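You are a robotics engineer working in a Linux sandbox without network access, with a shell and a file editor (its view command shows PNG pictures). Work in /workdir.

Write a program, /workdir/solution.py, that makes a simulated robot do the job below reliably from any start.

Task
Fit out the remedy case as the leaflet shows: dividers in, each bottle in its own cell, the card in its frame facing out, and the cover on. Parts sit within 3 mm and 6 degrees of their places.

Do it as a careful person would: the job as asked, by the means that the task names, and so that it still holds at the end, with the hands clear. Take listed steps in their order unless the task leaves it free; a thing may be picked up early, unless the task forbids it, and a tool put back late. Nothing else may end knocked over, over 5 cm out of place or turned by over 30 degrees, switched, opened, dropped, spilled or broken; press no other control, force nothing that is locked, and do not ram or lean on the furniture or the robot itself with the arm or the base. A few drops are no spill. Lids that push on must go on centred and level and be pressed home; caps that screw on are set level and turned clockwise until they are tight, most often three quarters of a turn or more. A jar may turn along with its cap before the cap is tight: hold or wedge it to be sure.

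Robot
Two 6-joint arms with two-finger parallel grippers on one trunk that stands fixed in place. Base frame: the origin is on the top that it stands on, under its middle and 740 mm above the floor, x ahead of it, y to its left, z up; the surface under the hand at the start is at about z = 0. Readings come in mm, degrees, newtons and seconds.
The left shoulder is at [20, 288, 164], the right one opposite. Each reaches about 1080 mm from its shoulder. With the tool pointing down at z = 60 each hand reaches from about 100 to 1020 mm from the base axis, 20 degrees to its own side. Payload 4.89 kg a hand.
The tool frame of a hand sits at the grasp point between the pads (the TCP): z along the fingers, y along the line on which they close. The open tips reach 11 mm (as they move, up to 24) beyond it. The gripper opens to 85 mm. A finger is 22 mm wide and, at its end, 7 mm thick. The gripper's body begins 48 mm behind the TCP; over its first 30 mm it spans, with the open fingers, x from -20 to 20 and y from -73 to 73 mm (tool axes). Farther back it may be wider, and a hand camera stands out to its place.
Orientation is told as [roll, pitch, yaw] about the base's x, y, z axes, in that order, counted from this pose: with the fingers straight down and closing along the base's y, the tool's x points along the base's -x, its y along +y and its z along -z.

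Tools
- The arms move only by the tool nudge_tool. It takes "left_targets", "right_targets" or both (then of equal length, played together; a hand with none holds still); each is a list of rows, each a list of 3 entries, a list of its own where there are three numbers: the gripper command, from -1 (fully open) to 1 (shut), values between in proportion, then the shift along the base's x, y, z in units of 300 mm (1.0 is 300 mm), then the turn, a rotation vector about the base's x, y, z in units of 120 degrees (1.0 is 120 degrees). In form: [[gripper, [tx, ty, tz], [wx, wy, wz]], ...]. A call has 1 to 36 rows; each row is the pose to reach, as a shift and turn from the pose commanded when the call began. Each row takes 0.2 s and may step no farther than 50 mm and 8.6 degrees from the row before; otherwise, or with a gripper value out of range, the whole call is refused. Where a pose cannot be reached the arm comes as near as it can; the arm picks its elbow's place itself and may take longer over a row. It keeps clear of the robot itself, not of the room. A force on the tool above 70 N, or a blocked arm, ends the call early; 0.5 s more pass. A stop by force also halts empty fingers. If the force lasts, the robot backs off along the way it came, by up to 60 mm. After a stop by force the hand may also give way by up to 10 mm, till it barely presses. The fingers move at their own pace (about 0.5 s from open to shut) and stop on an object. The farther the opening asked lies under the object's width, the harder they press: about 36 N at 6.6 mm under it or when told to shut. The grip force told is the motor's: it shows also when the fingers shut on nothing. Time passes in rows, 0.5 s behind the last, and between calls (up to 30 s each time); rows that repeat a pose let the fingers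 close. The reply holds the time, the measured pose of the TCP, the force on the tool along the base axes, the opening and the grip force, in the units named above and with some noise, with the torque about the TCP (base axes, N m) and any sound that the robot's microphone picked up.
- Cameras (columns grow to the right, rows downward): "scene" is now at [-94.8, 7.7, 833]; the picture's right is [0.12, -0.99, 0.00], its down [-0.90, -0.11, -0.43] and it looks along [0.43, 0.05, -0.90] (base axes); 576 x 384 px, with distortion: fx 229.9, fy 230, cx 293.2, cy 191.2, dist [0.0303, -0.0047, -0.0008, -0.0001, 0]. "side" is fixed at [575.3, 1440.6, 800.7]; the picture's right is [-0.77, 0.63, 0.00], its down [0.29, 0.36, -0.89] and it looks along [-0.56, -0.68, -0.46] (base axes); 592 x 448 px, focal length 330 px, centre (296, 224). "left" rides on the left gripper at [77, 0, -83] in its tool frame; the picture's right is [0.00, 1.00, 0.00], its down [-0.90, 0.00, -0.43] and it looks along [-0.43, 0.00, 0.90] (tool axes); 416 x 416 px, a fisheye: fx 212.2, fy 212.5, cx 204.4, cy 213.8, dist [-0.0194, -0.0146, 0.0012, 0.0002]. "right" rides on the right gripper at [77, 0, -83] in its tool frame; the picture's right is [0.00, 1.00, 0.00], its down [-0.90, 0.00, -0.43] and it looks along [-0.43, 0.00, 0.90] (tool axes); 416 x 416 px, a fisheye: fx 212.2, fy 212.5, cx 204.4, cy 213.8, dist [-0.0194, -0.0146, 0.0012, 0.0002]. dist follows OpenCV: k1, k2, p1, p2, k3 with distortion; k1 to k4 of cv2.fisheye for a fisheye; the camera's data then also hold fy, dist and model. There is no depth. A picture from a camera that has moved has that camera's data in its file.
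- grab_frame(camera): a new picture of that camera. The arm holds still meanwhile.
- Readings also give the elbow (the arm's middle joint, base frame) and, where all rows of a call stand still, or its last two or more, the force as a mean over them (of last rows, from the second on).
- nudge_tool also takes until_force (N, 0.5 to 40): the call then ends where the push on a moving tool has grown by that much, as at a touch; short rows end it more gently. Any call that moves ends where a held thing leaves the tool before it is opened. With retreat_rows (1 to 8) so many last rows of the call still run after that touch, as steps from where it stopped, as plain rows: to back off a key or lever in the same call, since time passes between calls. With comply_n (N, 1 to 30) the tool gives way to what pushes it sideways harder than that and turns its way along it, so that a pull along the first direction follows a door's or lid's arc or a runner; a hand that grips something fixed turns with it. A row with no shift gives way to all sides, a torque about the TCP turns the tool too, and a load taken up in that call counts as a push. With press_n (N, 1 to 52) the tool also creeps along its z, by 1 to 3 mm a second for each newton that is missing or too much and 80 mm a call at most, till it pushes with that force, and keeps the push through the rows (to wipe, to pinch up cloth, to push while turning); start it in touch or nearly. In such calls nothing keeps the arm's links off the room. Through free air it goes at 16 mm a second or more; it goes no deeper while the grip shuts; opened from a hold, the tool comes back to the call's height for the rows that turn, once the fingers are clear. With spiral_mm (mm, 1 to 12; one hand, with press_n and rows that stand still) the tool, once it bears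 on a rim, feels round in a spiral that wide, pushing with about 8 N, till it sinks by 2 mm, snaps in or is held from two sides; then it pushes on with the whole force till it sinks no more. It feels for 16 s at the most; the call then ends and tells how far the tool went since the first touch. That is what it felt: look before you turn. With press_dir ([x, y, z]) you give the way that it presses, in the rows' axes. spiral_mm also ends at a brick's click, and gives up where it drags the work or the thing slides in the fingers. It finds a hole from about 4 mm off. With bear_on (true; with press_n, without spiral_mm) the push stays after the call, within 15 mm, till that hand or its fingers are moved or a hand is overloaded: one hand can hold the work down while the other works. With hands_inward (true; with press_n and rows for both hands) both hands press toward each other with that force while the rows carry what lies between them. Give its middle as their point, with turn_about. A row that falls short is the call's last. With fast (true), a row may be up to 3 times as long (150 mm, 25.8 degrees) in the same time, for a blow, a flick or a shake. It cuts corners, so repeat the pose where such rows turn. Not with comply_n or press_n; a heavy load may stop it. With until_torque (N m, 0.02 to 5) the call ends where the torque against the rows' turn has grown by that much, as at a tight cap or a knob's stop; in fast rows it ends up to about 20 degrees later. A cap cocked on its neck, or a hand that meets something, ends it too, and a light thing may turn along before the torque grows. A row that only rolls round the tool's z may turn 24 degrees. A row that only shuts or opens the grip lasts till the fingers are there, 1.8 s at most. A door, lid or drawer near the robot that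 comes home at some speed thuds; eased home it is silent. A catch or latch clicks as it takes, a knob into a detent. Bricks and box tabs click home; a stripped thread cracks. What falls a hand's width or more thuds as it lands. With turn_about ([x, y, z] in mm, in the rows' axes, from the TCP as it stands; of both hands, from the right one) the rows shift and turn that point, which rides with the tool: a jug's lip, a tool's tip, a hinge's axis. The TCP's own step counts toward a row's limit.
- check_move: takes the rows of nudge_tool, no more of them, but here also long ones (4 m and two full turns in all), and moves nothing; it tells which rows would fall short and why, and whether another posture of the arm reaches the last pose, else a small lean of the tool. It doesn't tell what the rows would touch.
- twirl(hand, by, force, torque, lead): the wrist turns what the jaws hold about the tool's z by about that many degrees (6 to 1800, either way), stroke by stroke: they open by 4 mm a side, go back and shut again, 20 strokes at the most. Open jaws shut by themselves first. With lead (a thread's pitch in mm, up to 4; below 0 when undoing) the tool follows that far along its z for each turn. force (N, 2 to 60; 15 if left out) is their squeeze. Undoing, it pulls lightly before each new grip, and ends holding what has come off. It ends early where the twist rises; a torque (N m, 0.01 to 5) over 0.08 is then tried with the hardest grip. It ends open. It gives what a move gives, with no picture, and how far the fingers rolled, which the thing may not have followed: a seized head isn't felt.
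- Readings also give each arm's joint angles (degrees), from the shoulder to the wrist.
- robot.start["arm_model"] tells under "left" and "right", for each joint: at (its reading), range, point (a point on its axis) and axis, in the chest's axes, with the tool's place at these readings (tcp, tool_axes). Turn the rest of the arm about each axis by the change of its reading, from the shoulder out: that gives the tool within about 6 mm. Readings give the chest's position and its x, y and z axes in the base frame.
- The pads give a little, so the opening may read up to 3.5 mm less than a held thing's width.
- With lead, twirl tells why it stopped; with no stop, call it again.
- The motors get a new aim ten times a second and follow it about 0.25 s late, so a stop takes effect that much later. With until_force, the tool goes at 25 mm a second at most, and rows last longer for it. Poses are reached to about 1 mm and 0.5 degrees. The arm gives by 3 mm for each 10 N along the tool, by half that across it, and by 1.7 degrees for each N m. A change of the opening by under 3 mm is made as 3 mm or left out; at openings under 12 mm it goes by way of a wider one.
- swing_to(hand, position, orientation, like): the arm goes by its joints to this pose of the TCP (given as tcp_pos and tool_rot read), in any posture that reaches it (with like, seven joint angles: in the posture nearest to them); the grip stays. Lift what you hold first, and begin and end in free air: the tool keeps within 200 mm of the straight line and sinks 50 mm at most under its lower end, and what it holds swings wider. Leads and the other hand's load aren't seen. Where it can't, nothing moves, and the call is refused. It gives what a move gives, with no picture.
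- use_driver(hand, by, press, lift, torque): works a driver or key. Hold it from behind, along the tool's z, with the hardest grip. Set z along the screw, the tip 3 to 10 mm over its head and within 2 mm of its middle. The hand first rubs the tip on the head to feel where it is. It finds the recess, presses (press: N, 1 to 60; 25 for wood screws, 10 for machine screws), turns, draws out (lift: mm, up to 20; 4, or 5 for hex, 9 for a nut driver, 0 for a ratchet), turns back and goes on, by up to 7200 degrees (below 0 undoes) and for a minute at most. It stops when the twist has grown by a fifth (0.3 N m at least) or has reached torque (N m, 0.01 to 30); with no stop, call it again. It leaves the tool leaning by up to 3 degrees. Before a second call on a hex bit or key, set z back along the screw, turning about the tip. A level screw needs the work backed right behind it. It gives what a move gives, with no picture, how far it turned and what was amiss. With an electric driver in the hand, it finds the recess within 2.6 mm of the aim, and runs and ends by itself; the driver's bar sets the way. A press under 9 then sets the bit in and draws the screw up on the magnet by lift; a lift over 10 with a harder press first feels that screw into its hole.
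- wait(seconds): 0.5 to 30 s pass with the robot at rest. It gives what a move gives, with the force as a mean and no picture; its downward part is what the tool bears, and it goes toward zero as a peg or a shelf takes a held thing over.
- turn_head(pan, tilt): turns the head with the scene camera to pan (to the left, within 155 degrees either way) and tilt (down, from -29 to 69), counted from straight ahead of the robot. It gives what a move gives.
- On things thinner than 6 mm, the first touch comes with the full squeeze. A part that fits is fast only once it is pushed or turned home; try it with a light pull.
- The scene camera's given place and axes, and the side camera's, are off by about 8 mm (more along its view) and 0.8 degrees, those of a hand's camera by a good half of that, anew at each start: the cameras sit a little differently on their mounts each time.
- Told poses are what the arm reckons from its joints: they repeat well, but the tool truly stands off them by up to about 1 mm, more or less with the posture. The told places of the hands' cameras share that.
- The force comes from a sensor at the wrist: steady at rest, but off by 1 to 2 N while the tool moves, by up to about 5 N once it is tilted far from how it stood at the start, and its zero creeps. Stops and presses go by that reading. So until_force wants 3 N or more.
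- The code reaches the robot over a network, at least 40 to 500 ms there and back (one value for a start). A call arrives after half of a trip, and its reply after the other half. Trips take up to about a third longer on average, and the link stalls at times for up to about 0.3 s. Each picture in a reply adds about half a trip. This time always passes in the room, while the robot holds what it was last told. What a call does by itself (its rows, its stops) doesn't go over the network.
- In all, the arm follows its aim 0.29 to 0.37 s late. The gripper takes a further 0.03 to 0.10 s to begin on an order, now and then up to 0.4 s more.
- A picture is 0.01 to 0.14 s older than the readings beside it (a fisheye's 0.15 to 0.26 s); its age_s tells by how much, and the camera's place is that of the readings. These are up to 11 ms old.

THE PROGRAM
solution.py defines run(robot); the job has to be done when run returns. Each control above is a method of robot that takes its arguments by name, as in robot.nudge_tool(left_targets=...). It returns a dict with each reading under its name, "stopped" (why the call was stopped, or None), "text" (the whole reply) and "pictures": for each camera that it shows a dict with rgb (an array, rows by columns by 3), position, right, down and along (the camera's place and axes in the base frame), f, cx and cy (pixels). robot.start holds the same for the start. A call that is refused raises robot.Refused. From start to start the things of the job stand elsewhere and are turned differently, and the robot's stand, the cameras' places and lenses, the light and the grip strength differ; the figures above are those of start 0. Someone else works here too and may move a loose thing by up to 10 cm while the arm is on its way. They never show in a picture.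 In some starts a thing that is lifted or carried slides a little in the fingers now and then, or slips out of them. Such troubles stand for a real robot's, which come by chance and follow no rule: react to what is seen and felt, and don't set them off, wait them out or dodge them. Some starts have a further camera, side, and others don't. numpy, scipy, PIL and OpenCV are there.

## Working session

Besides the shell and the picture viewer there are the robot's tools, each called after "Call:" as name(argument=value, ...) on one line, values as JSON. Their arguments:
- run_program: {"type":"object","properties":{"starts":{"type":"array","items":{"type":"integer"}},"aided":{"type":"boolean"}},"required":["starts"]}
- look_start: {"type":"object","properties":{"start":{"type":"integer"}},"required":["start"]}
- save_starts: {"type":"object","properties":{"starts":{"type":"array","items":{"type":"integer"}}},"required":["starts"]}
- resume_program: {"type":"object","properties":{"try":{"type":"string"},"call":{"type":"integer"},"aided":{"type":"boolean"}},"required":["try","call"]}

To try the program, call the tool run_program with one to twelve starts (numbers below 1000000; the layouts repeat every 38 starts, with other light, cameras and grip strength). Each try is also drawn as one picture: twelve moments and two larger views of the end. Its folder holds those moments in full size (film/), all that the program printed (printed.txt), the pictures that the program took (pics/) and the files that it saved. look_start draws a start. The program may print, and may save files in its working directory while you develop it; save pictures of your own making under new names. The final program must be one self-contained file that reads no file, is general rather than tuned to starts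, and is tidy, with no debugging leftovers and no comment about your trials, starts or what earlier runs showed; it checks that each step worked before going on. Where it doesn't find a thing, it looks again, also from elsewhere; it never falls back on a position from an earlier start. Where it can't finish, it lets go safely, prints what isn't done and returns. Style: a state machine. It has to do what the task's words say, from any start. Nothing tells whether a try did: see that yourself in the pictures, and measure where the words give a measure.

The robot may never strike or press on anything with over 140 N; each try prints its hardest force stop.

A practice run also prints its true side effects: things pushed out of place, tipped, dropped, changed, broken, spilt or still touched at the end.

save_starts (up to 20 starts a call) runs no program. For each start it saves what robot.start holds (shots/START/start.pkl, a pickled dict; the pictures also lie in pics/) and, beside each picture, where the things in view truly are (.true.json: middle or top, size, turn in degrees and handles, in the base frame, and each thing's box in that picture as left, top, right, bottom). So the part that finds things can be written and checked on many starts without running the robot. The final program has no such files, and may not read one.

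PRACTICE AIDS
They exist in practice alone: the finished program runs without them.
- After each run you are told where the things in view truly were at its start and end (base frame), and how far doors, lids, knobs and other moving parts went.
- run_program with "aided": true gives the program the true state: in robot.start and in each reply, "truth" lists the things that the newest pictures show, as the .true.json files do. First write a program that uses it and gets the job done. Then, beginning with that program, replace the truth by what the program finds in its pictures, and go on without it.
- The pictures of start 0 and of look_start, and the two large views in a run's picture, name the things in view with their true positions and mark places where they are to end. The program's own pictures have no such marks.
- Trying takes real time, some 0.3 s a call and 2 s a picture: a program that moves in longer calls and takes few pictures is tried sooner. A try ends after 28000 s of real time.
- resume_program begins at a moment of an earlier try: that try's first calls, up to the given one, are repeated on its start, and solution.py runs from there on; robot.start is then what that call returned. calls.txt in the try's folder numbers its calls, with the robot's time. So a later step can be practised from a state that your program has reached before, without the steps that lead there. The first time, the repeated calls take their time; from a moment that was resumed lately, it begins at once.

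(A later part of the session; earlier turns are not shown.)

```bash
cd /workdir && cat src/a_head.py src/b_parts.py src/c_gripper.py
```

```text
"""Fits out the remedy case: dividers, bottles, card and cover.

All seeing is done with the two hand cameras, by fitting models of the parts to the pictures.
Lengths are in mm, angles in degrees, poses are 4 x 4 matrices in the base frame.
"""
import copy
import heapq
import itertools
from dataclasses import dataclass
from enum import Enum, auto
from functools import cache, cached_property

import cv2
import numpy as np
from numpy.linalg import inv, norm
from scipy import ndimage
from scipy.optimize import least_squares, linear_sum_assignment
from scipy.spatial.transform import Rotation


# ---------------------------------------------------------------- geometry

def frame(x=0.0, y=0.0, z=0.0, yaw=0.0, pitch=0.0, roll=0.0):
    pose = np.eye(4)
    pose[:3, :3] = Rotation.from_euler("xyz", [roll, pitch, yaw], degrees=True).as_matrix()
    pose[:3, 3] = x, y, z
    return pose


def small_move(step):
    """The pose of a shift (first three numbers) and a rotation vector (last three)."""
    pose = np.eye(4)
    pose[:3, :3] = Rotation.from_rotvec(np.radians(step[3:6])).as_matrix()
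    pose[:3, 3] = step[:3]
    return pose


def shifted(pose, shift):
    moved = pose.copy()
    moved[:3, 3] += shift
    return moved


def raised(pose, height):
    return shifted(pose, [0, 0, height])


def apply(pose, points):
    return np.asarray(points, float) @ pose[:3, :3].T + pose[:3, 3]


def turn_between(start, end):
    return Rotation.from_matrix(end[:3, :3] @ start[:3, :3].T).as_rotvec(degrees=True)


def gap_between(start, end):
    return norm(end[:3, 3] - start[:3, 3])


def blend(start, end, share):
    pose = shifted(start, share * (end[:3, 3] - start[:3, 3]))
    pose[:3, :3] = Rotation.from_rotvec(np.radians(share * turn_between(start, end))).as_matrix() @ start[:3, :3]
    return pose


def yaw_of(pose):
    """Heading of a pose, taken from its y axis so that a pitch does not affect it."""
    return np.degrees(np.arctan2(-pose[0, 1], pose[1, 1]))


def tilt_of(pose):
    return np.degrees(np.arccos(np.clip(pose[2, 2], -1, 1)))


def is_lying(pose):
    return tilt_of(pose) > 45


def wrap(angle):
    return (angle + 180) % 360 - 180


def unit(vectors):
    return vectors / (norm(vectors, axis=-1, keepdims=True) + 1e-12)


class Solid:
    """A thing made of boxes: (x0, x1, y0, y1, z0, z1, tone of the top, tone of the sides).

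    The tones tell how bright it looks in the picture layer that it is seen by.
    """

    def __init__(self, boxes, layer="pale", background=2.5):
        table = np.array([(*box, 0, 0)[:8] for box in boxes], float)
        self.low = np.minimum(table[:, 0:6:2], table[:, 1:6:2])
        self.high = np.maximum(table[:, 0:6:2], table[:, 1:6:2])
        self.tones, self.layer, self.background = table[:, 6:], layer, background

    def cast(self, origin, rays):
        """For each ray, the multiple of it at which it meets the solid, and the tone there."""
        with np.errstate(divide="ignore", invalid="ignore"):
            first = (self.low - origin).T[:, None] / rays.T[..., None]
            second = (self.high - origin).T[:, None] / rays.T[..., None]
        entries = np.minimum(first, second)
        enter, leave = entries.max(0), np.maximum(first, second).min(0)
        enter = np.where((enter <= leave) & (enter > 0), enter, np.inf)
        rows, box = np.arange(len(rays)), enter.argmin(1)
        reach, on_side = enter[rows, box], entries[:, rows, box].argmax(0) != 2
        return reach, np.where(np.isfinite(reach), self.tones[box, on_side.astype(int)], self.background)

    def distance(self, points):
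        """How far the nearest of the points is from the solid; below zero if it is inside."""
        beyond = np.maximum(self.low.T[:, None] - points.T[..., None], points.T[..., None] - self.high.T[:, None])
        return (norm(np.maximum(beyond, 0), axis=0) + np.minimum(beyond.max(0), 0)).min(initial=np.inf)

    @cached_property
    def edges(self):
        points, directions = [], []
        for low, high, axis in ((low, high, axis) for low, high in zip(self.low, self.high) for axis in range(3)):
            length = high[axis] - low[axis]
            count = max(2 if length > 3 else 1, round(length / 4))
            others = [other for other in range(3) if other != axis]
            for corner in itertools.product(*[(low[other], high[other]) for other in others]):
                line = np.empty((count, 3))
                line[:, axis], line[:, others] = low[axis] + (np.arange(count) + 0.5) * length / count, corner
                points.append(line)
                directions.append(np.tile(np.eye(3)[axis], (count, 1)))
        return np.concatenate(points), np.concatenate(directions)

    def outline(self, origin):
        """Points along the edges, and the edges' directions."""
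        return self.edges


class Lathe:
    """A thing made of cylinders round its z axis: (radius, z0, z1, tone)."""

    def __init__(self, cylinders, layer=None):
        self.radii, self.bottoms, self.tops, self.tones = np.array([(*row, 0)[:4] for row in cylinders], float).T
        self.layer = layer

    def cast(self, origin, rays):
        flat = np.maximum((rays[:, :2] ** 2).sum(1), 1e-12)[:, None]
        nearest = -(rays[:, :2] @ origin[:2])[:, None] / flat
        with np.errstate(divide="ignore", invalid="ignore"):
            half = np.sqrt(nearest ** 2 - (origin[:2] @ origin[:2] - self.radii ** 2) / flat)
            first, second = (self.bottoms - origin[2]) / rays[:, 2:], (self.tops - origin[2]) / rays[:, 2:]
        enter = np.maximum(nearest - half, np.minimum(first, second))
        leave = np.minimum(nearest + half, np.maximum(first, second))
        enter = np.where((enter <= leave) & (enter > 0), enter, np.inf)
        reach = enter.min(1)
        return reach, np.where(np.isfinite(reach), self.tones[enter.argmin(1)], 0.0)

    def distance(self, points):
        aside = norm(points[:, :2], axis=1)[:, None] - self.radii
        along = np.maximum(self.bottoms - points[:, 2:], points[:, 2:] - self.tops)
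        outside = np.hypot(np.maximum(aside, 0), np.maximum(along, 0))
        return (outside + np.minimum(np.maximum(aside, along), 0)).min(initial=np.inf)

    @cached_property
    def edges(self):
        points, directions = [], []
        for radius, bottom, top in zip(self.radii, self.bottoms, self.tops):
            angles = np.linspace(0, 2 * np.pi, 4 * round(radius * 0.6), endpoint=False)
            ring = np.c_[np.cos(angles), np.sin(angles), 0 * angles]
            points += [ring * radius + [0, 0, z] for z in (bottom, top)]
            directions += [np.cross([0, 0, 1], ring)] * 2
        return np.concatenate(points), np.concatenate(directions)

    def outline(self, origin):
        """Points along the rims and along the sides as seen from origin, and their directions."""
        points, directions = [self.edges[0]], [self.edges[1]]
        bearing, distance = np.arctan2(origin[1], origin[0]), norm(origin[:2])
        for radius, bottom, top in zip(self.radii, self.bottoms, self.tops):
            heights = np.arange(bottom + 1.5, top, 3.0)
            for angle in bearing + np.arccos(min(radius / (distance + 1e-9), 1)) * np.array([-1, 1]):
                points.append(np.outer(heights, [0, 0, 1]) + radius * np.array([np.cos(angle), np.sin(angle), 0]))
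                directions.append(np.tile([0.0, 0, 1], (len(heights), 1)))
        return np.concatenate(points), np.concatenate(directions)


def clearance(body, pose, obstacles, enough=30.0):
    """The smallest gap between a body and the obstacles (body, pose), counted up to `enough`."""
    own = apply(pose, body.edges[0])
    gap = enough
    for other, other_pose in obstacles:
        theirs = apply(other_pose, other.edges[0])
        low, high = np.maximum(own.min(0), theirs.min(0)) - gap, np.minimum(own.max(0), theirs.max(0)) + gap
        if (low < high).all():
            near_own, near_theirs = (points[((points > low) & (points < high)).all(1)] for points in (own, theirs))
            gap = min(gap, other.distance(apply(inv(other_pose), near_own)), body.distance(apply(inv(pose), near_theirs)))
        if gap < 0:
            break
    return gap


# ---------------------------------------------------------------- the parts

PALE, WALNUT, BRASS, SHADOW = (5.0, 4.0), (2.0, 1.0), (4.5, 3.5), (0.5, 0.5)
FLOOR_Z, WALL_Z, LINER_Z = 8.0, 40.0, 48.0
LONG_SLOTS, SHORT_SLOTS = (22.0, -22.0), (0.0, 44.0, -44.0)
LONG, SHORT, DIVIDER_HEIGHT = 179.0, 135.0, 32.0
CARD_WIDTH, CARD_HEIGHT = 60.0, 42.0
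FRAME_Y, FRAME_FLOOR_Z, FRAME_TOP_Z = -78.4, 14.0, 36.0
COVER_HEIGHT, KNOB_TOP = 80.0, 104.0
RACK_Z, RACK_PITCH, RAILS_WIDTH = 6.0, 36.0, 56.0

DARK, BULB, WHITE, LABEL, COLLAR = 0.0, 0.2, 0.5, 4.0, 5.0
PROFILES = {
    "dropper": [(16.7, 3.5, 44, LABEL), (16.7, 44, 50, DARK), (12, 50, 60, DARK), (11.6, 60, 74.5, COLLAR),
                (5.5, 74.5, 103, BULB)],
    "spray": [(15.7, 3.5, 50.5, LABEL), (15.7, 50.5, 55, DARK), (11, 55, 62, DARK), (11.1, 62, 75, COLLAR),
              (8, 75, 93, WHITE)],
    "pill": [(17.1, 3.5, 43, LABEL), (17.1, 43, 47, DARK), (12, 47, 54, DARK), (13.1, 54, 69, COLLAR)],
}
# The leaflet's rows from the back to the front, each from left to right.
ROWS = [("dropper", ("red", "yellow", "blue", "green")),
        ("spray", ("green", "yellow", "red", "blue")),
        ("pill", ("blue", "green", "yellow", "red"))]
COLOURS = ROWS[0][1]


def between_slots(end, slots, width):
    """The stretches from -end to end that remain when slots of that width are cut out."""
    cuts = [-end] + [slot + side * width / 2 for slot in sorted(slots) for side in (-1, 1)] + [end]
    return list(zip(cuts[::2], cuts[1::2]))


def moved_boxes(boxes, place):
    """The boxes at a place that is turned by a multiple of 90 degrees."""
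    return [(*apply(place, np.reshape(box[:6], (3, 2)).T).T.round(6).ravel(), *box[6:]) for box in boxes]


def case_boxes():
    """The case: x to the right and y to the back as seen from its card frame, z up from the table."""
    boxes = [(-96, 96, -74, 74, 0, FLOOR_Z, 1.5, 1.0), (-34, 34, -74, -77, 11, FRAME_TOP_Z, *BRASS),
             (-34, 34, -74, -82, 11, FRAME_FLOOR_Z, *BRASS)]
    for side in (-1, 1):
        boxes += [(-96, 96, side * 68, side * 74, 0, WALL_Z, *WALNUT),
                  (side * 90, side * 96, -74, 74, 0, WALL_Z, *WALNUT),
                  (side * 31, side * 34, -74, -82, 11, FRAME_TOP_Z, *BRASS),
                  (side * 26, side * 34, -80, -82, 11, FRAME_TOP_Z, *BRASS),
                  (-89, 89, side * 64.1, side * 68, FLOOR_Z, WALL_Z - 0.5, *SHADOW),
                  (side * 86.1, side * 90, -67, 67, FLOOR_Z, WALL_Z - 0.5, *SHADOW)]
        for z0, z1, width, trim in ((FLOOR_Z, WALL_Z, 4.6, 0.0), (WALL_Z, LINER_Z, 5.4, 0.5)):
            boxes += [(x0, x1, side * 64, side * (68 - trim), z0, z1, *PALE)
                      for x0, x1 in between_slots(90 - trim, SHORT_SLOTS, width)]
            boxes += [(side * 86, side * (90 - trim), y0, y1, z0, z1, *PALE)
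                      for y0, y1 in between_slots(68 - trim, LONG_SLOTS, width)]
    return boxes


def divider_boxes(length):
    """A divider: x along it, z up from its lower edge."""
    middle, tones = DIVIDER_HEIGHT / 2, (5.5, 4.0)
    if length == LONG:
        return [(-length / 2, length / 2, -2, 2, 0, middle, 3.5, 4.0)] + [
            (x0, x1, -2, 2, middle, DIVIDER_HEIGHT, *tones) for x0, x1 in between_slots(length / 2, SHORT_SLOTS, 5.4)]
    return [(-length / 2, length / 2, -2, 2, middle, DIVIDER_HEIGHT, *tones)] + [
        (x0, x1, -2, 2, 0, middle, *tones) for x0, x1 in between_slots(length / 2, LONG_SLOTS, 4.6)]


CASE_BODY = Solid([(-96, 96, -74, 74, 0, FLOOR_Z), (-34, 34, -74, -82, 0, FRAME_TOP_Z)] + [
    box for side in (-1, 1) for box in (
        (-96, 96, side * 64, side * 74, 0, WALL_Z), (side * 86, side * 96, -74, 74, 0, WALL_Z),
        (-90, 90, side * 64, side * 68, 0, LINER_Z), (side * 86, side * 90, -68, 68, 0, LINER_Z))])
CASE_BLOCK = Solid([(-96, 96, -74, 74, 0, LINER_Z - 3)])
# The rack: y runs from the card to the long dividers.
RACK_BOXES = [(-50, 50, -120, 84, 0, RACK_Z, 2.6, 2.0), (16, 28, -120, 84, RACK_Z, 16, 3.0, 2.0),
              (-16, -28, -120, 84, RACK_Z, 16, 3.0, 2.0)]
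RACK_BODY = Solid(RACK_BOXES)
# The leaflet's board: its foot lies along y at the origin, and it leans toward +x.
LEAFLET_LEAN, LEAFLET_WIDTH = 28.0, 426.0
LEAFLET_BODY = Solid([(0, 40, -LEAFLET_WIDTH / 2 - 8, LEAFLET_WIDTH / 2 + 8, 0, 320)])

ANY_YAW = tuple(range(0, 360, 15))


@dataclass(eq=False)
class Part:
    name: str
    kind: str
    looks: list                 # models by which it is seen
    body: object                # model by which it is kept clear of
    home: np.ndarray            # its place in the case's frame
    tips_z: float               # how high above its foot the finger tips take it
    width: float                # its width there
    grip_yaws: tuple            # from where it can be taken
    home_yaws: tuple            # how it may be turned at its place
    boxes: list = None
    in_rack: np.ndarray = None  # its place in the rack's frame
    pose: np.ndarray = None
    origin: np.ndarray = None   # where it stood when it was last taken
    fitted: bool = False
    tries: int = 0
    delays: int = 0             # how often it was put off for the sake of the others

    @property
    def is_bottle(self):
        return self.kind in PROFILES

    @property
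    def may_lean(self):
        """Whether it is a flat part that has come back into the rack, where it may stand askew."""
        return self.in_rack is not None and self.origin is not None

    @property
    def colour(self):
        return self.looks[0].layer


def make_parts():
    """The parts in the leaflet's order."""
    parts = []
    homes = [frame(0, y, FLOOR_Z) for y in LONG_SLOTS] + [frame(x, 0, FLOOR_Z, 90) for x in SHORT_SLOTS]
    for index, home in enumerate(homes):
        boxes = divider_boxes(LONG if index < 2 else SHORT)
        name = f"long divider {index + 1}" if index < 2 else f"short divider {index - 1}"
        parts.append(Part(name, "divider", [Solid(boxes)], Solid(boxes), home, 11, 4, (0, 180), (0, 180),
                          boxes, frame(0, RACK_PITCH * (2 - index), RACK_Z)))
    for row, (kind, colours) in enumerate(ROWS):
        radius, collar_z = next(cylinder[:2] for cylinder in PROFILES[kind] if cylinder[3] == COLLAR)
        for column, colour in enumerate(colours):
            body = Lathe(PROFILES[kind], colour)
            home = frame(44 * column - 66, 44 - 44 * row, FLOOR_Z)
            parts.append(Part(f"{colour} {kind} bottle", kind, [body], body, home, collar_z + 1, 2 * radius, ANY_YAW, ANY_YAW))
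    # The card has its print toward -y.
    boxes = [(-CARD_WIDTH / 2, CARD_WIDTH / 2, -1, 1, 0, CARD_HEIGHT, 5.5, 5.0)]
    parts.append(Part("card", "card", [Solid(boxes)], Solid(boxes), frame(0, FRAME_Y, FRAME_FLOOR_Z), 25, 2,
                      (0, 180), (0,), boxes, frame(0, -3 * RACK_PITCH, RACK_Z)))
    box = (-96, 96, -74, 74, 0, COVER_HEIGHT)
    looks = [Solid([(*box, 2.5, 0.5)]), Solid([(*box, 3.0, 3.0)], "walnut", 0.0),
             Lathe([(12.5, KNOB_TOP - 3, KNOB_TOP, COLLAR)], "yellow")]
    parts.append(Part("cover", "cover", looks, Solid([box, (-12, 12, -12, 12, 0, KNOB_TOP)]), frame(0, 0, WALL_Z),
                      83, 25, tuple(range(0, 360, 30)), (0, 180)))
    return parts


# ---------------------------------------------------------------- the gripper

# A hand's pose is that of its TCP with z up along the wrist, x away from the camera and y along
# the line on which the fingers close; with no yaw, pitch or roll the fingers point straight down.
CAMERA_PLACE = np.array([-77.0, 0.0, 82.6])
WRIST_HEIGHT = 242.0
FULLY_OPEN = 85.0


def tip_depth(opening):
    """How far the finger tips reach beyond the TCP."""
    return float(np.interp(opening, [0, 20, 42, 64, 85], [24, 24, 22, 18, 11]))


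def tips_z(hand):
    """The height of the lowest corner of nearly shut fingers."""
    return apply(hand, [(side, 0, -tip_depth(0)) for side in (-11, 11)])[:, 2].min()


def finger_boxes(opening):
    half, tip = opening / 2, -tip_depth(opening)
    boxes = [(-20, 20, -42, 42, 54, 90)]
    for side in (-1, 1):
        boxes += [(-11, 11, side * half, side * (half + 6.5), tip, tip + 10),
                  (-11, 11, side * half, side * (half + 11.5), tip + 10, tip + 42),
                  (-20, 20, side * (half + 4), side * (half + 31), tip + 42, tip + 66),
                  (-20, 20, side * min(half + 4, 14), side * (61 + half / 3), tip + 66, 85)]
    return boxes


@cache
def hand_body(opening):
    """The fingers with the camera and the wrist."""
    return Solid(finger_boxes(opening) + [(-98, -20, -22, 22, 66, 125), (-42, 42, -42, 42, 85, 280)])


def finger_screen(opening):
    """What the fingers hide from the camera."""
    return Solid(finger_boxes(opening + 3))
```

```bash
cd /workdir && cat src/d_vision.py src/e_arm.py
```

```text
# ---------------------------------------------------------------- seeing

WORK_X, WORK_Y = (-30.0, 700.0), (-520.0, 640.0)


def on_work_area(point):
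    return WORK_X[0] < point[0] < WORK_X[1] and WORK_Y[0] < point[1] < WORK_Y[1]


def ramp(values, start, end):
    return np.clip((values - start) / (end - start), 0, 1)


def colour_layers(rgb, table_colour):
    """Splits a picture into layers by colour, with the wooden table as the reference for the light."""
    red, green, blue = np.moveaxis(rgb * np.float32([1.0, 0.75, 0.55] / table_colour), -1, 0)
    most, least = np.maximum.reduce([red, green, blue]), np.minimum.reduce([red, green, blue])
    excess = {"red": red - 1.8 * green - 0.2,
              "yellow": np.minimum(2.1 * green - blue - 1.2 * red, 3.0 * (red - 0.8 * green)),
              "green": 2.0 * np.minimum(green - 1.15 * red, green - 1.15 * blue),
              "blue": np.minimum(blue - 1.3 * red, 2.5 * (blue - green))}
    layers = {name: 0.7 * np.maximum(values, 0) for name, values in excess.items()}
    layers.update({"is " + name: ramp((values - 0.05) / (most + 0.3), 0.0, 0.12) for name, values in excess.items()})
    layers["is white"] = ramp(least, 0.6, 1.1) * ramp(least / (most + 0.01), 0.6, 0.75)
    layers["is dark"] = ramp(most, 0.9, 0.5)
    layers["pale"] = np.sqrt(np.maximum(0.62 * red + 0.72 * green - 0.3 * blue, 0) + 0.05)
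    redness = (red - green) / (red + green + 0.1) - 0.5 * (green - blue) / (green + blue + 0.1)
    layers["walnut"] = cv2.GaussianBlur(5 * np.clip(redness, 0.03, 0.15), None, 1.0)
    return layers


class View:
    """One picture of a hand camera. `camera` is its pose: x right, y down, z along the view."""

    def __init__(self, picture, camera, screens, table_colour):
        self.rgb = np.asarray(picture["rgb"], np.float32)
        self.focal = np.array([picture["f"], picture.get("fy", picture["f"])], float)
        self.centre = np.array([picture["cx"], picture["cy"]], float)
        self.distortion = np.array(picture["dist"], float)
        self.camera, self.screens = camera, screens
        self.layers = colour_layers(self.rgb, table_colour)

    @property
    def origin(self):
        return self.camera[:3, 3]

    def behind(self, screens):
        """The same view, knowing of further things (body, pose) that may hide others."""
        view = copy.copy(self)
        view.screens = self.screens + screens
        return view

    def lens(self, angle):
        return np.polyval(np.r_[self.distortion[::-1], 1], angle ** 2)

    def project(self, points, camera=None):
        camera = self.camera if camera is None else camera
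        local = (np.asarray(points, float) - camera[:3, 3]) @ camera[:3, :3]
        radius = np.hypot(local[..., 0], local[..., 1]) + 1e-9
        angle = np.minimum(np.arctan2(radius, local[..., 2]), 1.4)
        return local[..., :2] * (angle * self.lens(angle) / radius)[..., None] * self.focal + self.centre

    def rays(self, pixels):
        plane = (np.asarray(pixels, float) - self.centre) / self.focal
        angle = bent = np.minimum(norm(plane, axis=-1), 1.2)
        for _ in range(6):
            angle = bent / self.lens(angle)
        local = np.concatenate([unit(plane) * np.sin(angle)[..., None], np.cos(angle)[..., None]], -1)
        return local @ self.camera[:3, :3].T

    def on_plane(self, pixels, z):
        rays = self.rays(pixels)
        return self.origin + rays * ((z - self.origin[2]) / np.minimum(rays[..., 2], -1e-3))[..., None]

    def sample(self, layer, pixels):
        grid = np.float32(pixels).reshape(-1, pixels.shape[-2], 2)
        values = cv2.remap(self.layers[layer], grid, None, cv2.INTER_CUBIC, borderMode=cv2.BORDER_REPLICATE)
        return values.reshape(pixels.shape[:-1])

    def shows(self, points):
        """Which points lie inside the picture with nothing known in front of them."""
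        pixels = self.project(points)
        seen = (norm(pixels - self.centre, axis=1) < 218) & (pixels > 5).all(1)
        seen &= (pixels < np.array(self.rgb.shape[1::-1]) - 6).all(1)
        for body, pose in self.screens:
            back = inv(pose)
            origin = apply(back, self.origin)
            seen[seen] = body.cast(origin, apply(back, points[seen]) - origin)[0] > 0.99
        return seen

    def from_above(self, layer, z, xs, ys):
        """A layer laid out on the level plane at height z, and where it is valid."""
        points = np.stack(np.broadcast_arrays(xs[None, :], ys[:, None], z), -1)
        coarse = points[::3, ::3]
        seen = self.shows(coarse.reshape(-1, 3)).reshape(coarse.shape[:2])
        return self.sample(layer, self.project(points)), cv2.resize(np.float32(seen), points.shape[1::-1]) > 0.99

    def mean_over(self, layer, points):
        """The mean of a layer over those of the points that are in view, and their share."""
        seen = self.shows(points)
        return float(self.sample(layer, self.project(points)) @ seen / (seen.sum() + 1e-9)), seen.mean()


def match_edges(view, model, pose, search):
    """Looks for a model's outlines within `search` pixels of where they should appear.

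    Gives the model's points, the pixels found, the normals in the picture and the edges' strengths.
    """
    origin = apply(inv(pose), view.origin)
    points, directions = model.outline(origin)
    rays = points - origin
    keep = (model.cast(origin, rays)[0] > 0.995) & (norm(np.cross(unit(rays), directions), axis=1) > 0.25)
    keep[keep] = view.shows(apply(pose, points[keep]))
    points, directions, rays = points[keep], directions[keep], rays[keep]
    aside = unit(np.cross(rays, directions)) * 0.003 * norm(rays, axis=1, keepdims=True)
    (reach_a, tone_a), (reach_b, tone_b) = model.cast(origin, rays + aside), model.cast(origin, rays - aside)
    keep = (abs(tone_a - tone_b) >= 1.5) & (np.minimum(reach_a, reach_b) < 1.05)
    if not keep.any():
        return np.empty((0, 3)), np.empty((0, 2)), np.empty((0, 2)), np.empty(0)
    points, directions, to_bright = points[keep], directions[keep], (aside * np.sign(tone_a - tone_b)[:, None])[keep]
    pixels = view.project(apply(pose, points))
    tangents = unit(view.project(apply(pose, points + directions * 0.1)) - pixels)
    normals = tangents[:, ::-1] * [1, -1]
    normals *= np.sign(((view.project(apply(pose, points + to_bright)) - pixels) * normals).sum(1))[:, None]
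    distinct = np.unique(np.round(np.c_[pixels / 2, normals]), axis=0, return_index=True)[1]
    points, pixels, tangents, normals = points[distinct], pixels[distinct], tangents[distinct], normals[distinct]

    steps = np.arange(-search - 1.5, search + 1.51, 0.25)
    lines = pixels[:, None] + steps[None, :, None] * normals[:, None]
    profile = np.mean([view.sample(model.layer, lines + side * tangents[:, None]) for side in (-1, 0, 1)], 0)
    slope = 4 * ndimage.gaussian_filter1d(profile, 2.5, axis=1, order=1, mode="nearest")
    inner = slope[:, 1:-1]
    is_peak = (inner >= slope[:, :-2]) & (inner > slope[:, 2:]) & (abs(steps[1:-1]) <= search)
    best = (is_peak * inner * np.exp(-0.5 * (steps[1:-1] / search) ** 2)).argmax(1)
    rows = np.arange(len(points))
    before, peak, after = slope[rows, best], slope[rows, best + 1], slope[rows, best + 2]
    offset = steps[best + 1] + 0.25 * np.clip((after - before) / (4 * peak - 2 * before - 2 * after + 1e-9), -1, 1)
    return points, pixels + offset[:, None] * normals, normals, np.maximum(peak, 0) * is_peak[rows, best]


@dataclass
class Fit:
    pose: np.ndarray
    quality: float       # the share of the outline that was found
    count: int           # the number of points on the outline that are in view
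    mount: np.ndarray    # the correction of the camera's place on the hand

    @property
    def merit(self):
        return self.quality * self.count / (self.count + 15)


ON_TABLE = (30, 30, 0, 0, 0, 20)


def fit_model(views, models, pose, freedom=ON_TABLE, searches=(6, 3, 2), mount_freedom=(0,) * 6):
    """Moves a thing until the outlines of its models agree with the pictures.

    `freedom` tells how far the pose may be off along and about its own axes, `mount_freedom` the
    same for the camera on the hand. The last unknown is how much bright areas spread in a picture.
    """
    spread = np.r_[freedom, mount_freedom, 0.5]
    free, values = spread > 0, np.zeros(13)
    for search in searches:
        matches = []
        for view, model in itertools.product(views, models):
            corrected = view.behind([])
            corrected.camera = view.camera @ small_move(values[6:12])
            matches.append((view, *match_edges(corrected, model, pose @ small_move(values), search)))
        strengths = np.concatenate([match[4] for match in matches])
        if len(strengths) < 8:
            return Fit(pose, 0.0, len(strengths), np.eye(4))

        def misses(guess):
            values[free] = guess
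            moved, mount = pose @ small_move(values), small_move(values[6:12])
            return values[12] + np.concatenate([
                ((view.project(apply(moved, points), view.camera @ mount) - found) * normals).sum(1)
                for view, points, found, normals, _ in matches])

        def costs(guess):
            miss, scale = misses(guess), max(search / 5, 0.5)
            softened = np.sign(miss) * scale * np.sqrt(np.log1p((miss / scale) ** 2))
            return np.r_[softened * np.clip(strengths / 0.06, 0, 1), guess / spread[free]]

        miss = misses(least_squares(costs, values[free], max_nfev=12).x)
    quality = float(np.mean((abs(miss) < 1.0) * np.clip(strengths / 0.04, 0, 1)))
    return Fit(pose @ small_move(values), quality, len(miss), small_move(values[6:12]))


def best_fit(views, models, guesses, freedom=ON_TABLE, searches=(6, 3, 2)):
    fits = [fit_model(views, models, guess, freedom, searches) for guess in guesses]
    return max(fits, key=lambda fit: fit.merit, default=Fit(None, 0.0, 0, np.eye(4)))


def guess_by_bars(views, bars, z, count, yaws=range(0, 360, 3)):
    """Poses at which bright level bars (x0, x1, y0, y1) at height z match the pictures best."""
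    cell = 2.5
    origins = np.array([view.origin for view in views])
    xs, ys = (np.arange(max(low - 100, centres.min() - 330), min(high + 100, centres.max() + 330), cell)
              for (low, high), centres in zip((WORK_X, WORK_Y), origins.T))
    total, weights = np.zeros((2, len(ys), len(xs)), np.float32)
    for view in views:
        plane, seen = view.from_above("pale", z, xs, ys)
        ridges = np.tanh((cv2.GaussianBlur(plane, None, 0.8) - cv2.GaussianBlur(plane, None, 3.5)) / 0.08)
        offset = np.hypot(xs[None, :] - view.origin[0], ys[:, None] - view.origin[1])
        weight = np.float32(seen / (1 + (offset / 200) ** 4))
        total, weights = total + ridges * weight, weights + weight
    ridges = total / (weights + 0.03)
    half = int(np.abs(bars).max() * 1.42 / cell) + 1
    dots = np.concatenate([np.linspace([x0, y0, 0], [x1, y1, 0], 80) for x0, x1, y0, y1 in bars])
    found = []
    for yaw in yaws:
        pattern = np.zeros((2 * half + 1, 2 * half + 1), np.float32)
        columns, rows = (np.round(apply(frame(yaw=yaw), dots)[:, :2] / cell).astype(int) + half).T
        pattern[rows, columns] = 1
        scores = cv2.filter2D(ridges, -1, pattern / pattern.sum(), borderType=cv2.BORDER_CONSTANT)
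        row, column = np.unravel_index(scores.argmax(), scores.shape)
        found.append((scores[row, column], xs[column], ys[row], yaw))
    chosen = []
    for _, x, y, yaw in sorted(found, reverse=True):
        if all(np.hypot(x - other[0], y - other[1]) > 15 or abs(wrap(yaw - other[2])) > 12 for other in chosen):
            chosen.append((x, y, yaw))
    return [frame(x, y, 0, yaw) for x, y, yaw in chosen[:count]]


def grid_points(xs, ys, zs):
    return np.array(list(itertools.product(xs, ys, zs)), float)


def guess_case(views):
    """Poses at which the pale liner of the case may be; they may be off by a half turn."""
    ring = [(-88, 88, side * 66, side * 66) for side in (-1, 1)] + [(side * 88, side * 88, -66, 66) for side in (-1, 1)]
    return guess_by_bars(views, ring, LINER_Z - 4, 3, range(0, 180, 3))


def find_cover(views, cover, z, allowed):
    """Finds the cover with its rim at height z by its knob, the one yellow disc that all views show there."""
    disc = grid_points((-7, 0, 7), (-7, 0, 7), (0,))

    def yellowness(place):
        means, shares = np.array([view.mean_over("is yellow", place + disc) for view in views]).T
        return means @ shares / (shares.sum() + 1)

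    spots = [view.on_plane(centre, z + KNOB_TOP) for view in views for centre in blob_centres(view, "yellow", 25)]
    knob = max(filter(allowed, spots), key=yellowness, default=None)
    if knob is None:
        return Fit(None, 0.0, 0, np.eye(4))
    corners = np.array([(96, 74, 0), (-96, 74, 0), (-96, -74, 0), (96, -74, 0)])
    sides = np.linspace(corners, np.roll(corners, 1, 0), 24, axis=1)[:, 2:-2]

    def contrast(pose):
        within, beyond = (apply(raised(pose, COVER_HEIGHT), sides * scale) for scale in (0.95, 1.05))
        total = 0.0
        for view, layer in itertools.product(views, ("pale", "walnut")):
            steps = view.sample(layer, view.project(within)) - view.sample(layer, view.project(beyond))
            total += abs((np.tanh(steps / 0.15) * view.shows(beyond.reshape(-1, 3)).reshape(4, -1)).sum(1)).sum()
        return total

    guesses = sorted((frame(*knob[:2], z, yaw) for yaw in range(0, 180, 3)), key=contrast)
    return best_fit(views, cover.looks, guesses[-3:])


def find_leaflet(views):
    """The pose of the leaflet's board, by the white along its foot and its sides."""
    def border(inset):
        half = LEAFLET_WIDTH / 2 - inset
        corners = [(0, -half, 150), (0, -half, inset), (0, half, inset), (0, half, 150)]
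        return np.concatenate([np.linspace(start, end, 12) for start, end in zip(corners, corners[1:])])

    places = grid_points(range(440, 760, 8), range(-400, 500, 15), (0,))
    scores = np.zeros(len(places))
    for view, (inset, sign) in itertools.product(views, ((10, 1), (-10, -1))):
        points = places[:, None] + apply(frame(pitch=LEAFLET_LEAN), border(inset))
        scores += sign * view.sample("is white", view.project(points)).sum(1)
    return frame(*places[scores.argmax()], pitch=LEAFLET_LEAN)


def blob_centres(view, colour, least_area=5):
    mask = np.uint8(view.layers["is " + colour] > 0.6)
    _, _, stats, centres = cv2.connectedComponentsWithStats(mask)
    return [centre for centre, area in zip(centres[1:], stats[1:, cv2.CC_STAT_AREA]) if area >= least_area]


def match_bottle(view, body, pose, reach):
    """Compares a drawing of a bottle with the picture, shifted by up to `reach` pixels.

    Gives the agreement (about 1 at most), the number of pixels compared and the best shift.
    """
    corners = view.project(apply(pose, grid_points((-18, 18), (-18, 18), (0, body.tops.max()))))
    low = np.maximum(corners.min(0).astype(int) - 3, reach)
    high = np.minimum(corners.max(0).astype(int) + 4, np.array(view.rgb.shape[1::-1]) - reach)
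    if (high - low < 6).any():
        return 0.0, 0, np.zeros(2)
    pixels = np.stack(np.meshgrid(np.arange(low[0], high[0]), np.arange(low[1], high[1])), -1)
    rays = view.rays(pixels.reshape(-1, 2))
    distance, tone = body.cast(apply(inv(pose), view.origin), rays @ pose[:3, :3])
    hit = np.isfinite(distance)
    seen = hit.copy()
    seen[hit] = view.shows(view.origin + rays[hit] * distance[hit, None])
    if seen.sum() < max(25, 0.35 * hit.sum()):
        return 0.0, 0, np.zeros(2)
    hit, seen, tone = (values.reshape(pixels.shape[:2]) for values in (hit, seen, tone))
    window = np.s_[low[1] - reach:high[1] + reach, low[0] - reach:high[0] + reach]
    tinted, white, dark = (view.layers["is " + name][window] for name in (body.layer, "white", "dark"))
    regions = [(seen & (tone == COLLAR), 2 * tinted - 1),
               (seen & (tone == LABEL), 2 * np.maximum(tinted, 0.85 * white) - 1),
               (seen & (tone == DARK), dark * (1 - tinted) - 0.7 * tinted - white),
               (seen & (tone == BULB), 2.5 * (dark * (1.5 - tinted) - 0.5 - 0.5 * white)),
               (seen & (tone == WHITE), 1.5 * (2 * white - 1)),
               (ndimage.binary_dilation(hit, iterations=3) & ~ndimage.binary_dilation(hit), -tinted)]
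    scores = sum(cv2.matchTemplate(layer, np.float32(mask), cv2.TM_CCORR) for mask, layer in regions)
    row, column = np.unravel_index(scores.argmax(), scores.shape)
    return float(scores[row, column] / seen.sum()), int(seen.sum()), np.array([column, row]) - reach


def slide_bottle(view, body, pose, reaches=(10, 4, 2)):
    """Slides a bottle over the table to where it matches the picture best; a lying one is turned as well."""
    agreement = 0.0
    for reach in reaches:
        middle = apply(pose, [0, 0, 45])
        turns = (0, -1.5 * reach, 1.5 * reach) if is_lying(pose) else (0,)
        options = [frame(*middle, turn) @ shifted(pose, -middle) for turn in turns]
        (agreement, area, shift), pose = max(((match_bottle(view, body, option, reach), option) for option in options),
                                             key=lambda match: match[0][0])
        if not area:
            break
        pose = shifted(pose, view.on_plane(view.project(middle) + shift, middle[2]) - middle)
    return agreement, pose


def guess_bottle(view, body, pixel, may_lie):
    """The poses that a bottle may have if its label or its collar shows at the pixel."""
    poses = [frame(*view.on_plane(pixel, z)[:2]) for z in (25, 68)]
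    if may_lie:
        lying = [frame(*view.on_plane(pixel, body.radii[0]), yaw, pitch=90) @ frame(z=-z)
                 for yaw in range(0, 360, 30) for z in (25, 68)]
        poses += heapq.nlargest(1, lying, key=lambda pose: match_bottle(view, body, pose, 8)[0])
    return poses


def spot_bottles(views, colour, kinds, allowed, least_rating=2.0, may_lie=False):
    """Finds bottles of a colour at allowed places on the table: {kind: pose}."""
    bodies = {kind: Lathe(PROFILES[kind], colour) for kind in kinds}
    guesses = []
    for view, kind in itertools.product(views, kinds):
        def is_plausible(place):
            return allowed(place) and norm(place[:2] - view.origin[:2]) < 280

        for centre in blob_centres(view, colour):
            for guess in guess_bottle(view, bodies[kind], centre, may_lie and is_plausible(view.on_plane(centre, 17))):
                known = any(kind == other_kind and norm(guess - other) < 6 for other_kind, other in guesses)
                if is_plausible(guess[:3, 3]) and not known:
                    agreement, pose = slide_bottle(view, bodies[kind], guess, (8, 3))
                    if agreement > 0.25 and allowed(pose[:3, 3]):
                        guesses.append((kind, pose))
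    rated = []
    for kind, pose in guesses:
        near = [view for view in views if norm(pose[:2, 3] - view.origin[:2]) < 330]
        agreements, areas = np.array([match_bottle(view, bodies[kind], pose, 1)[:2] for view in near] + [(0, 0)]).T
        rated.append((np.maximum(agreements, 0) ** 2 @ areas / (areas.sum() + 150) ** 0.5, kind, pose))
    sites = []
    for rating, kind, pose in sorted(rated, key=lambda entry: -entry[0]):
        site = next((site for site in sites if gap_between(site["centre"], pose) < 30), None)
        if site is None:
            sites.append(site := {"centre": pose})
        site.setdefault(kind, (rating, pose))
    ratings = np.array([[site.get(kind, (0,))[0] for site in sites] for kind in kinds])
    pairs = zip(*linear_sum_assignment(ratings, maximize=True))
    return {kinds[row]: sites[column][kinds[row]][1] for row, column in pairs if ratings[row, column] > least_rating}


# ---------------------------------------------------------------- the arms

WRIST_OFFSET, LEAST_REACH, MOST_REACH, MOST_TWIST = 134.0, 226.0, 860.0, 166.0
ROW_SHIFT, ROW_TURN, CALL_ROWS = 45.0, 8.0, 36
SWING_X = 490.0
# The shoulder swings round the arm's base low enough to catch a bottle; x points from the base to it.
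SHOULDER_BODY = Solid([(108, 166, -48, 48, 80, 95), (96, 171, -58, 58, 95, 230), (96, 186, -42, 42, 95, 230)])
SHOULDER_MIDDLE = (140, 0, 164)
# A carried part gives the base and the shoulder a wider berth.
BASE_SPACE, SHOULDER_SPACE = Lathe([(104, 85, 160), (104, 160, 240)]), Solid([(0, 220, -80, 80, 80, 400)])
# The links between the hand and the forearm; they dip when the hand slants. y points to the forearm.
WRIST_BODY = Solid([(-165, 42, -42, 42, -42, 42), (-142, -58, -42, 195, -42, 42)])


def subdivide(poses, shift, turn=ROW_TURN):
    """The poses after the first, with more in between so that no step is longer than given."""
    steps = []
    for start, end in zip(poses, poses[1:]):
        count = int(np.ceil(max(gap_between(start, end) / shift, norm(turn_between(start, end)) / turn, 0.1)))
        steps += [blend(start, end, (index + 1) / count) for index in range(count)]
    return steps


def thinned(poses, count=12):
    """No more than so many of the poses, with the last among them."""
    return poses[::-1][::len(poses) // count + 1][::-1]


class Arm:
    def __init__(self, robot, name):
        self.robot, self.name, self.side = robot, name, 1 if name == "left" else -1
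        shoulder = robot.start["arm_model"][name]["point"][0]
        self.base = (robot.start["chest position"] + np.array(shoulder) @ robot.start["chest axes"])[:2]
        self.read(robot.start)
        self.aim = self.pose          # the pose that it was last told to take
        self.opening = FULLY_OPEN     # the opening that it was last told to take
        self.meets_other_arm = False  # whether that ruled out the move that was last checked
        self.mount, self.camera_offsets, self.table_colour = np.eye(4), [], None

    def read(self, reply):
        roll, pitch, yaw = reply[f"{self.name}_tool_rot"]
        self.pose = frame(*reply[f"{self.name}_tcp_pos"], yaw, pitch, roll)
        self.force = np.array(reply.get(f"{self.name}_mean force", reply[f"{self.name}_contact_force"]))
        self.torque = np.array(reply[f"{self.name}_wrist_torque"])
        self.width = reply[f"{self.name}_grip_width"]

    def posture(self, pose):
        """The wrist's distance from the arm's base, the arm's heading and the last joint's twist."""
        wrist = apply(pose, [0, 0, WRIST_HEIGHT])[:2] - self.base
        radius = norm(wrist)
        heading = np.degrees(np.arctan2(wrist[1], wrist[0]) + self.side * np.arcsin(min(WRIST_OFFSET / radius, 1)))
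        return radius, heading, wrap(yaw_of(pose) - heading)

    def reaches(self, pose, slack=0):
        radius, _, twist = self.posture(pose)
        return LEAST_REACH - slack < radius < MOST_REACH + slack and abs(twist) < MOST_TWIST + slack - tilt_of(pose) / 3

    def shoulder(self, pose):
        return frame(*self.base, 0, self.posture(pose)[1] - self.side * 90)

    def wrist(self, pose):
        across = apply(frame(yaw=self.posture(pose)[1]), [0, 1, 0])
        outward = unit(np.cross(across, pose[:3, 2]))
        wrist = frame(*apply(pose, [0, 0, WRIST_HEIGHT]))
        wrist[:3, :3] = np.c_[outward, self.side * across, self.side * np.cross(outward, across)]
        return wrist

    def parked(self, heading):
        """A pose with the hand high up and the arm swung outward by the heading."""
        return frame(*self.base, 600, self.side * heading) @ frame(390, -self.side * WRIST_OFFSET)

    def arc(self, start, end, bulge):
        """A way round the arm's base that keeps the last joint in its range.

        It bulges along x, but keeps away from the wall behind the table.
        """
        def coordinates(pose):
            x, y = pose[:2, 3] - self.base
            roll, pitch, _ = Rotation.from_matrix(pose[:3, :3]).as_euler("xyz", degrees=True)
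            return np.array([np.hypot(x, y), np.arctan2(y, x), pose[2, 3], sum(self.posture(pose)[1:]), pitch, roll])

        first, last = coordinates(start), coordinates(end)
        count = int(max(gap_between(start, end) / 40, abs(last[3] - first[3]) / 7.5)) + 1
        poses, most_x = [], max(start[0, 3], end[0, 3], SWING_X)
        for share in np.arange(1, count) / count:
            radius, bearing, *rest = first + share * (last - first)
            x, y = self.base + radius * np.array([np.cos(bearing), np.sin(bearing)])
            poses.append(frame(min(x + bulge * np.sin(np.pi * share), most_x), y, *rest))
        return poses + [end]

    def turns_to(self, poses):
        """The turns from the aim to these poses, counting on beyond a half turn."""
        turns = [np.zeros(3)]
        for pose in poses:
            turn = turn_between(self.aim, pose)
            turns.append(min(turn, turn - 360 * unit(turn), key=lambda option: norm(option - turns[-1])))
        return np.array(turns[1:])

    def targets(self, poses):
        grip = 1 - 2 * self.opening / FULLY_OPEN
        return {f"{self.name}_targets": [[grip, ((pose[:3, 3] - self.aim[:3, 3]) / 300).tolist(), (turn / 120).tolist()]
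                                         for pose, turn in zip(poses, self.turns_to(poses))]}

    def can_follow(self, poses):
        """Asks the robot whether it can take these poses in turn without meeting itself."""
        try:
            reply = self.robot.check_move(**self.targets(poses))
        except self.robot.Refused:
            return False
        self.meets_other_arm = "other arm" in reply["text"]
        return f"{self.name} hand would fall short" not in reply

    def follow(self, poses, step=ROW_SHIFT, settle=1, **options):
        """Leads the hand through the poses. False if it was stopped or fell short."""
        rows = subdivide([self.aim, *poses], step) + [poses[-1]] * settle
        while rows:
            too_long = norm(np.diff(self.turns_to(rows[:CALL_ROWS]), axis=0), axis=1) > ROW_TURN + 0.5
            count = np.argmax(np.r_[too_long, True]) + 1
            batch, rows = rows[:count], rows[count:]
            reply = self.robot.nudge_tool(**self.targets(batch), **options)
            self.read(reply)
            miss = max(gap_between(self.pose, batch[-1]), 2 * norm(turn_between(self.pose, batch[-1])))
            if reply["stopped"] or miss > 5:
                self.aim = self.pose
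                return False
            self.aim = batch[-1]
        if not options:
            self.aim = blend(self.aim, self.pose, 0.3 if miss < 1.2 else 1.0)
        return True

    def set_opening(self, opening):
        self.opening = float(np.clip(opening, 0, FULLY_OPEN))
        self.read(self.robot.nudge_tool(**self.targets([self.aim] * 3)))

    def snap(self):
        """A picture, with the camera's pose as told and the fingers that stand in it."""
        reply = self.robot.grab_frame(camera=self.name)
        picture = reply["pictures"][self.name]
        camera = frame(*picture["position"])
        camera[:3, :3] = Rotation.from_matrix(np.array([picture[axis] for axis in ("right", "down", "along")]).T).as_matrix()
        self.camera_offsets.append(camera[:3, 3] - apply(self.pose, CAMERA_PLACE))
        return picture, shifted(camera, -np.mean(self.camera_offsets, 0)), [(finger_screen(self.width), self.pose)]

    def view(self, shot):
        picture, camera, screens = shot
        return View(picture, camera @ self.mount, screens, self.table_colour)

    def look(self):
        return self.view(self.snap())
```

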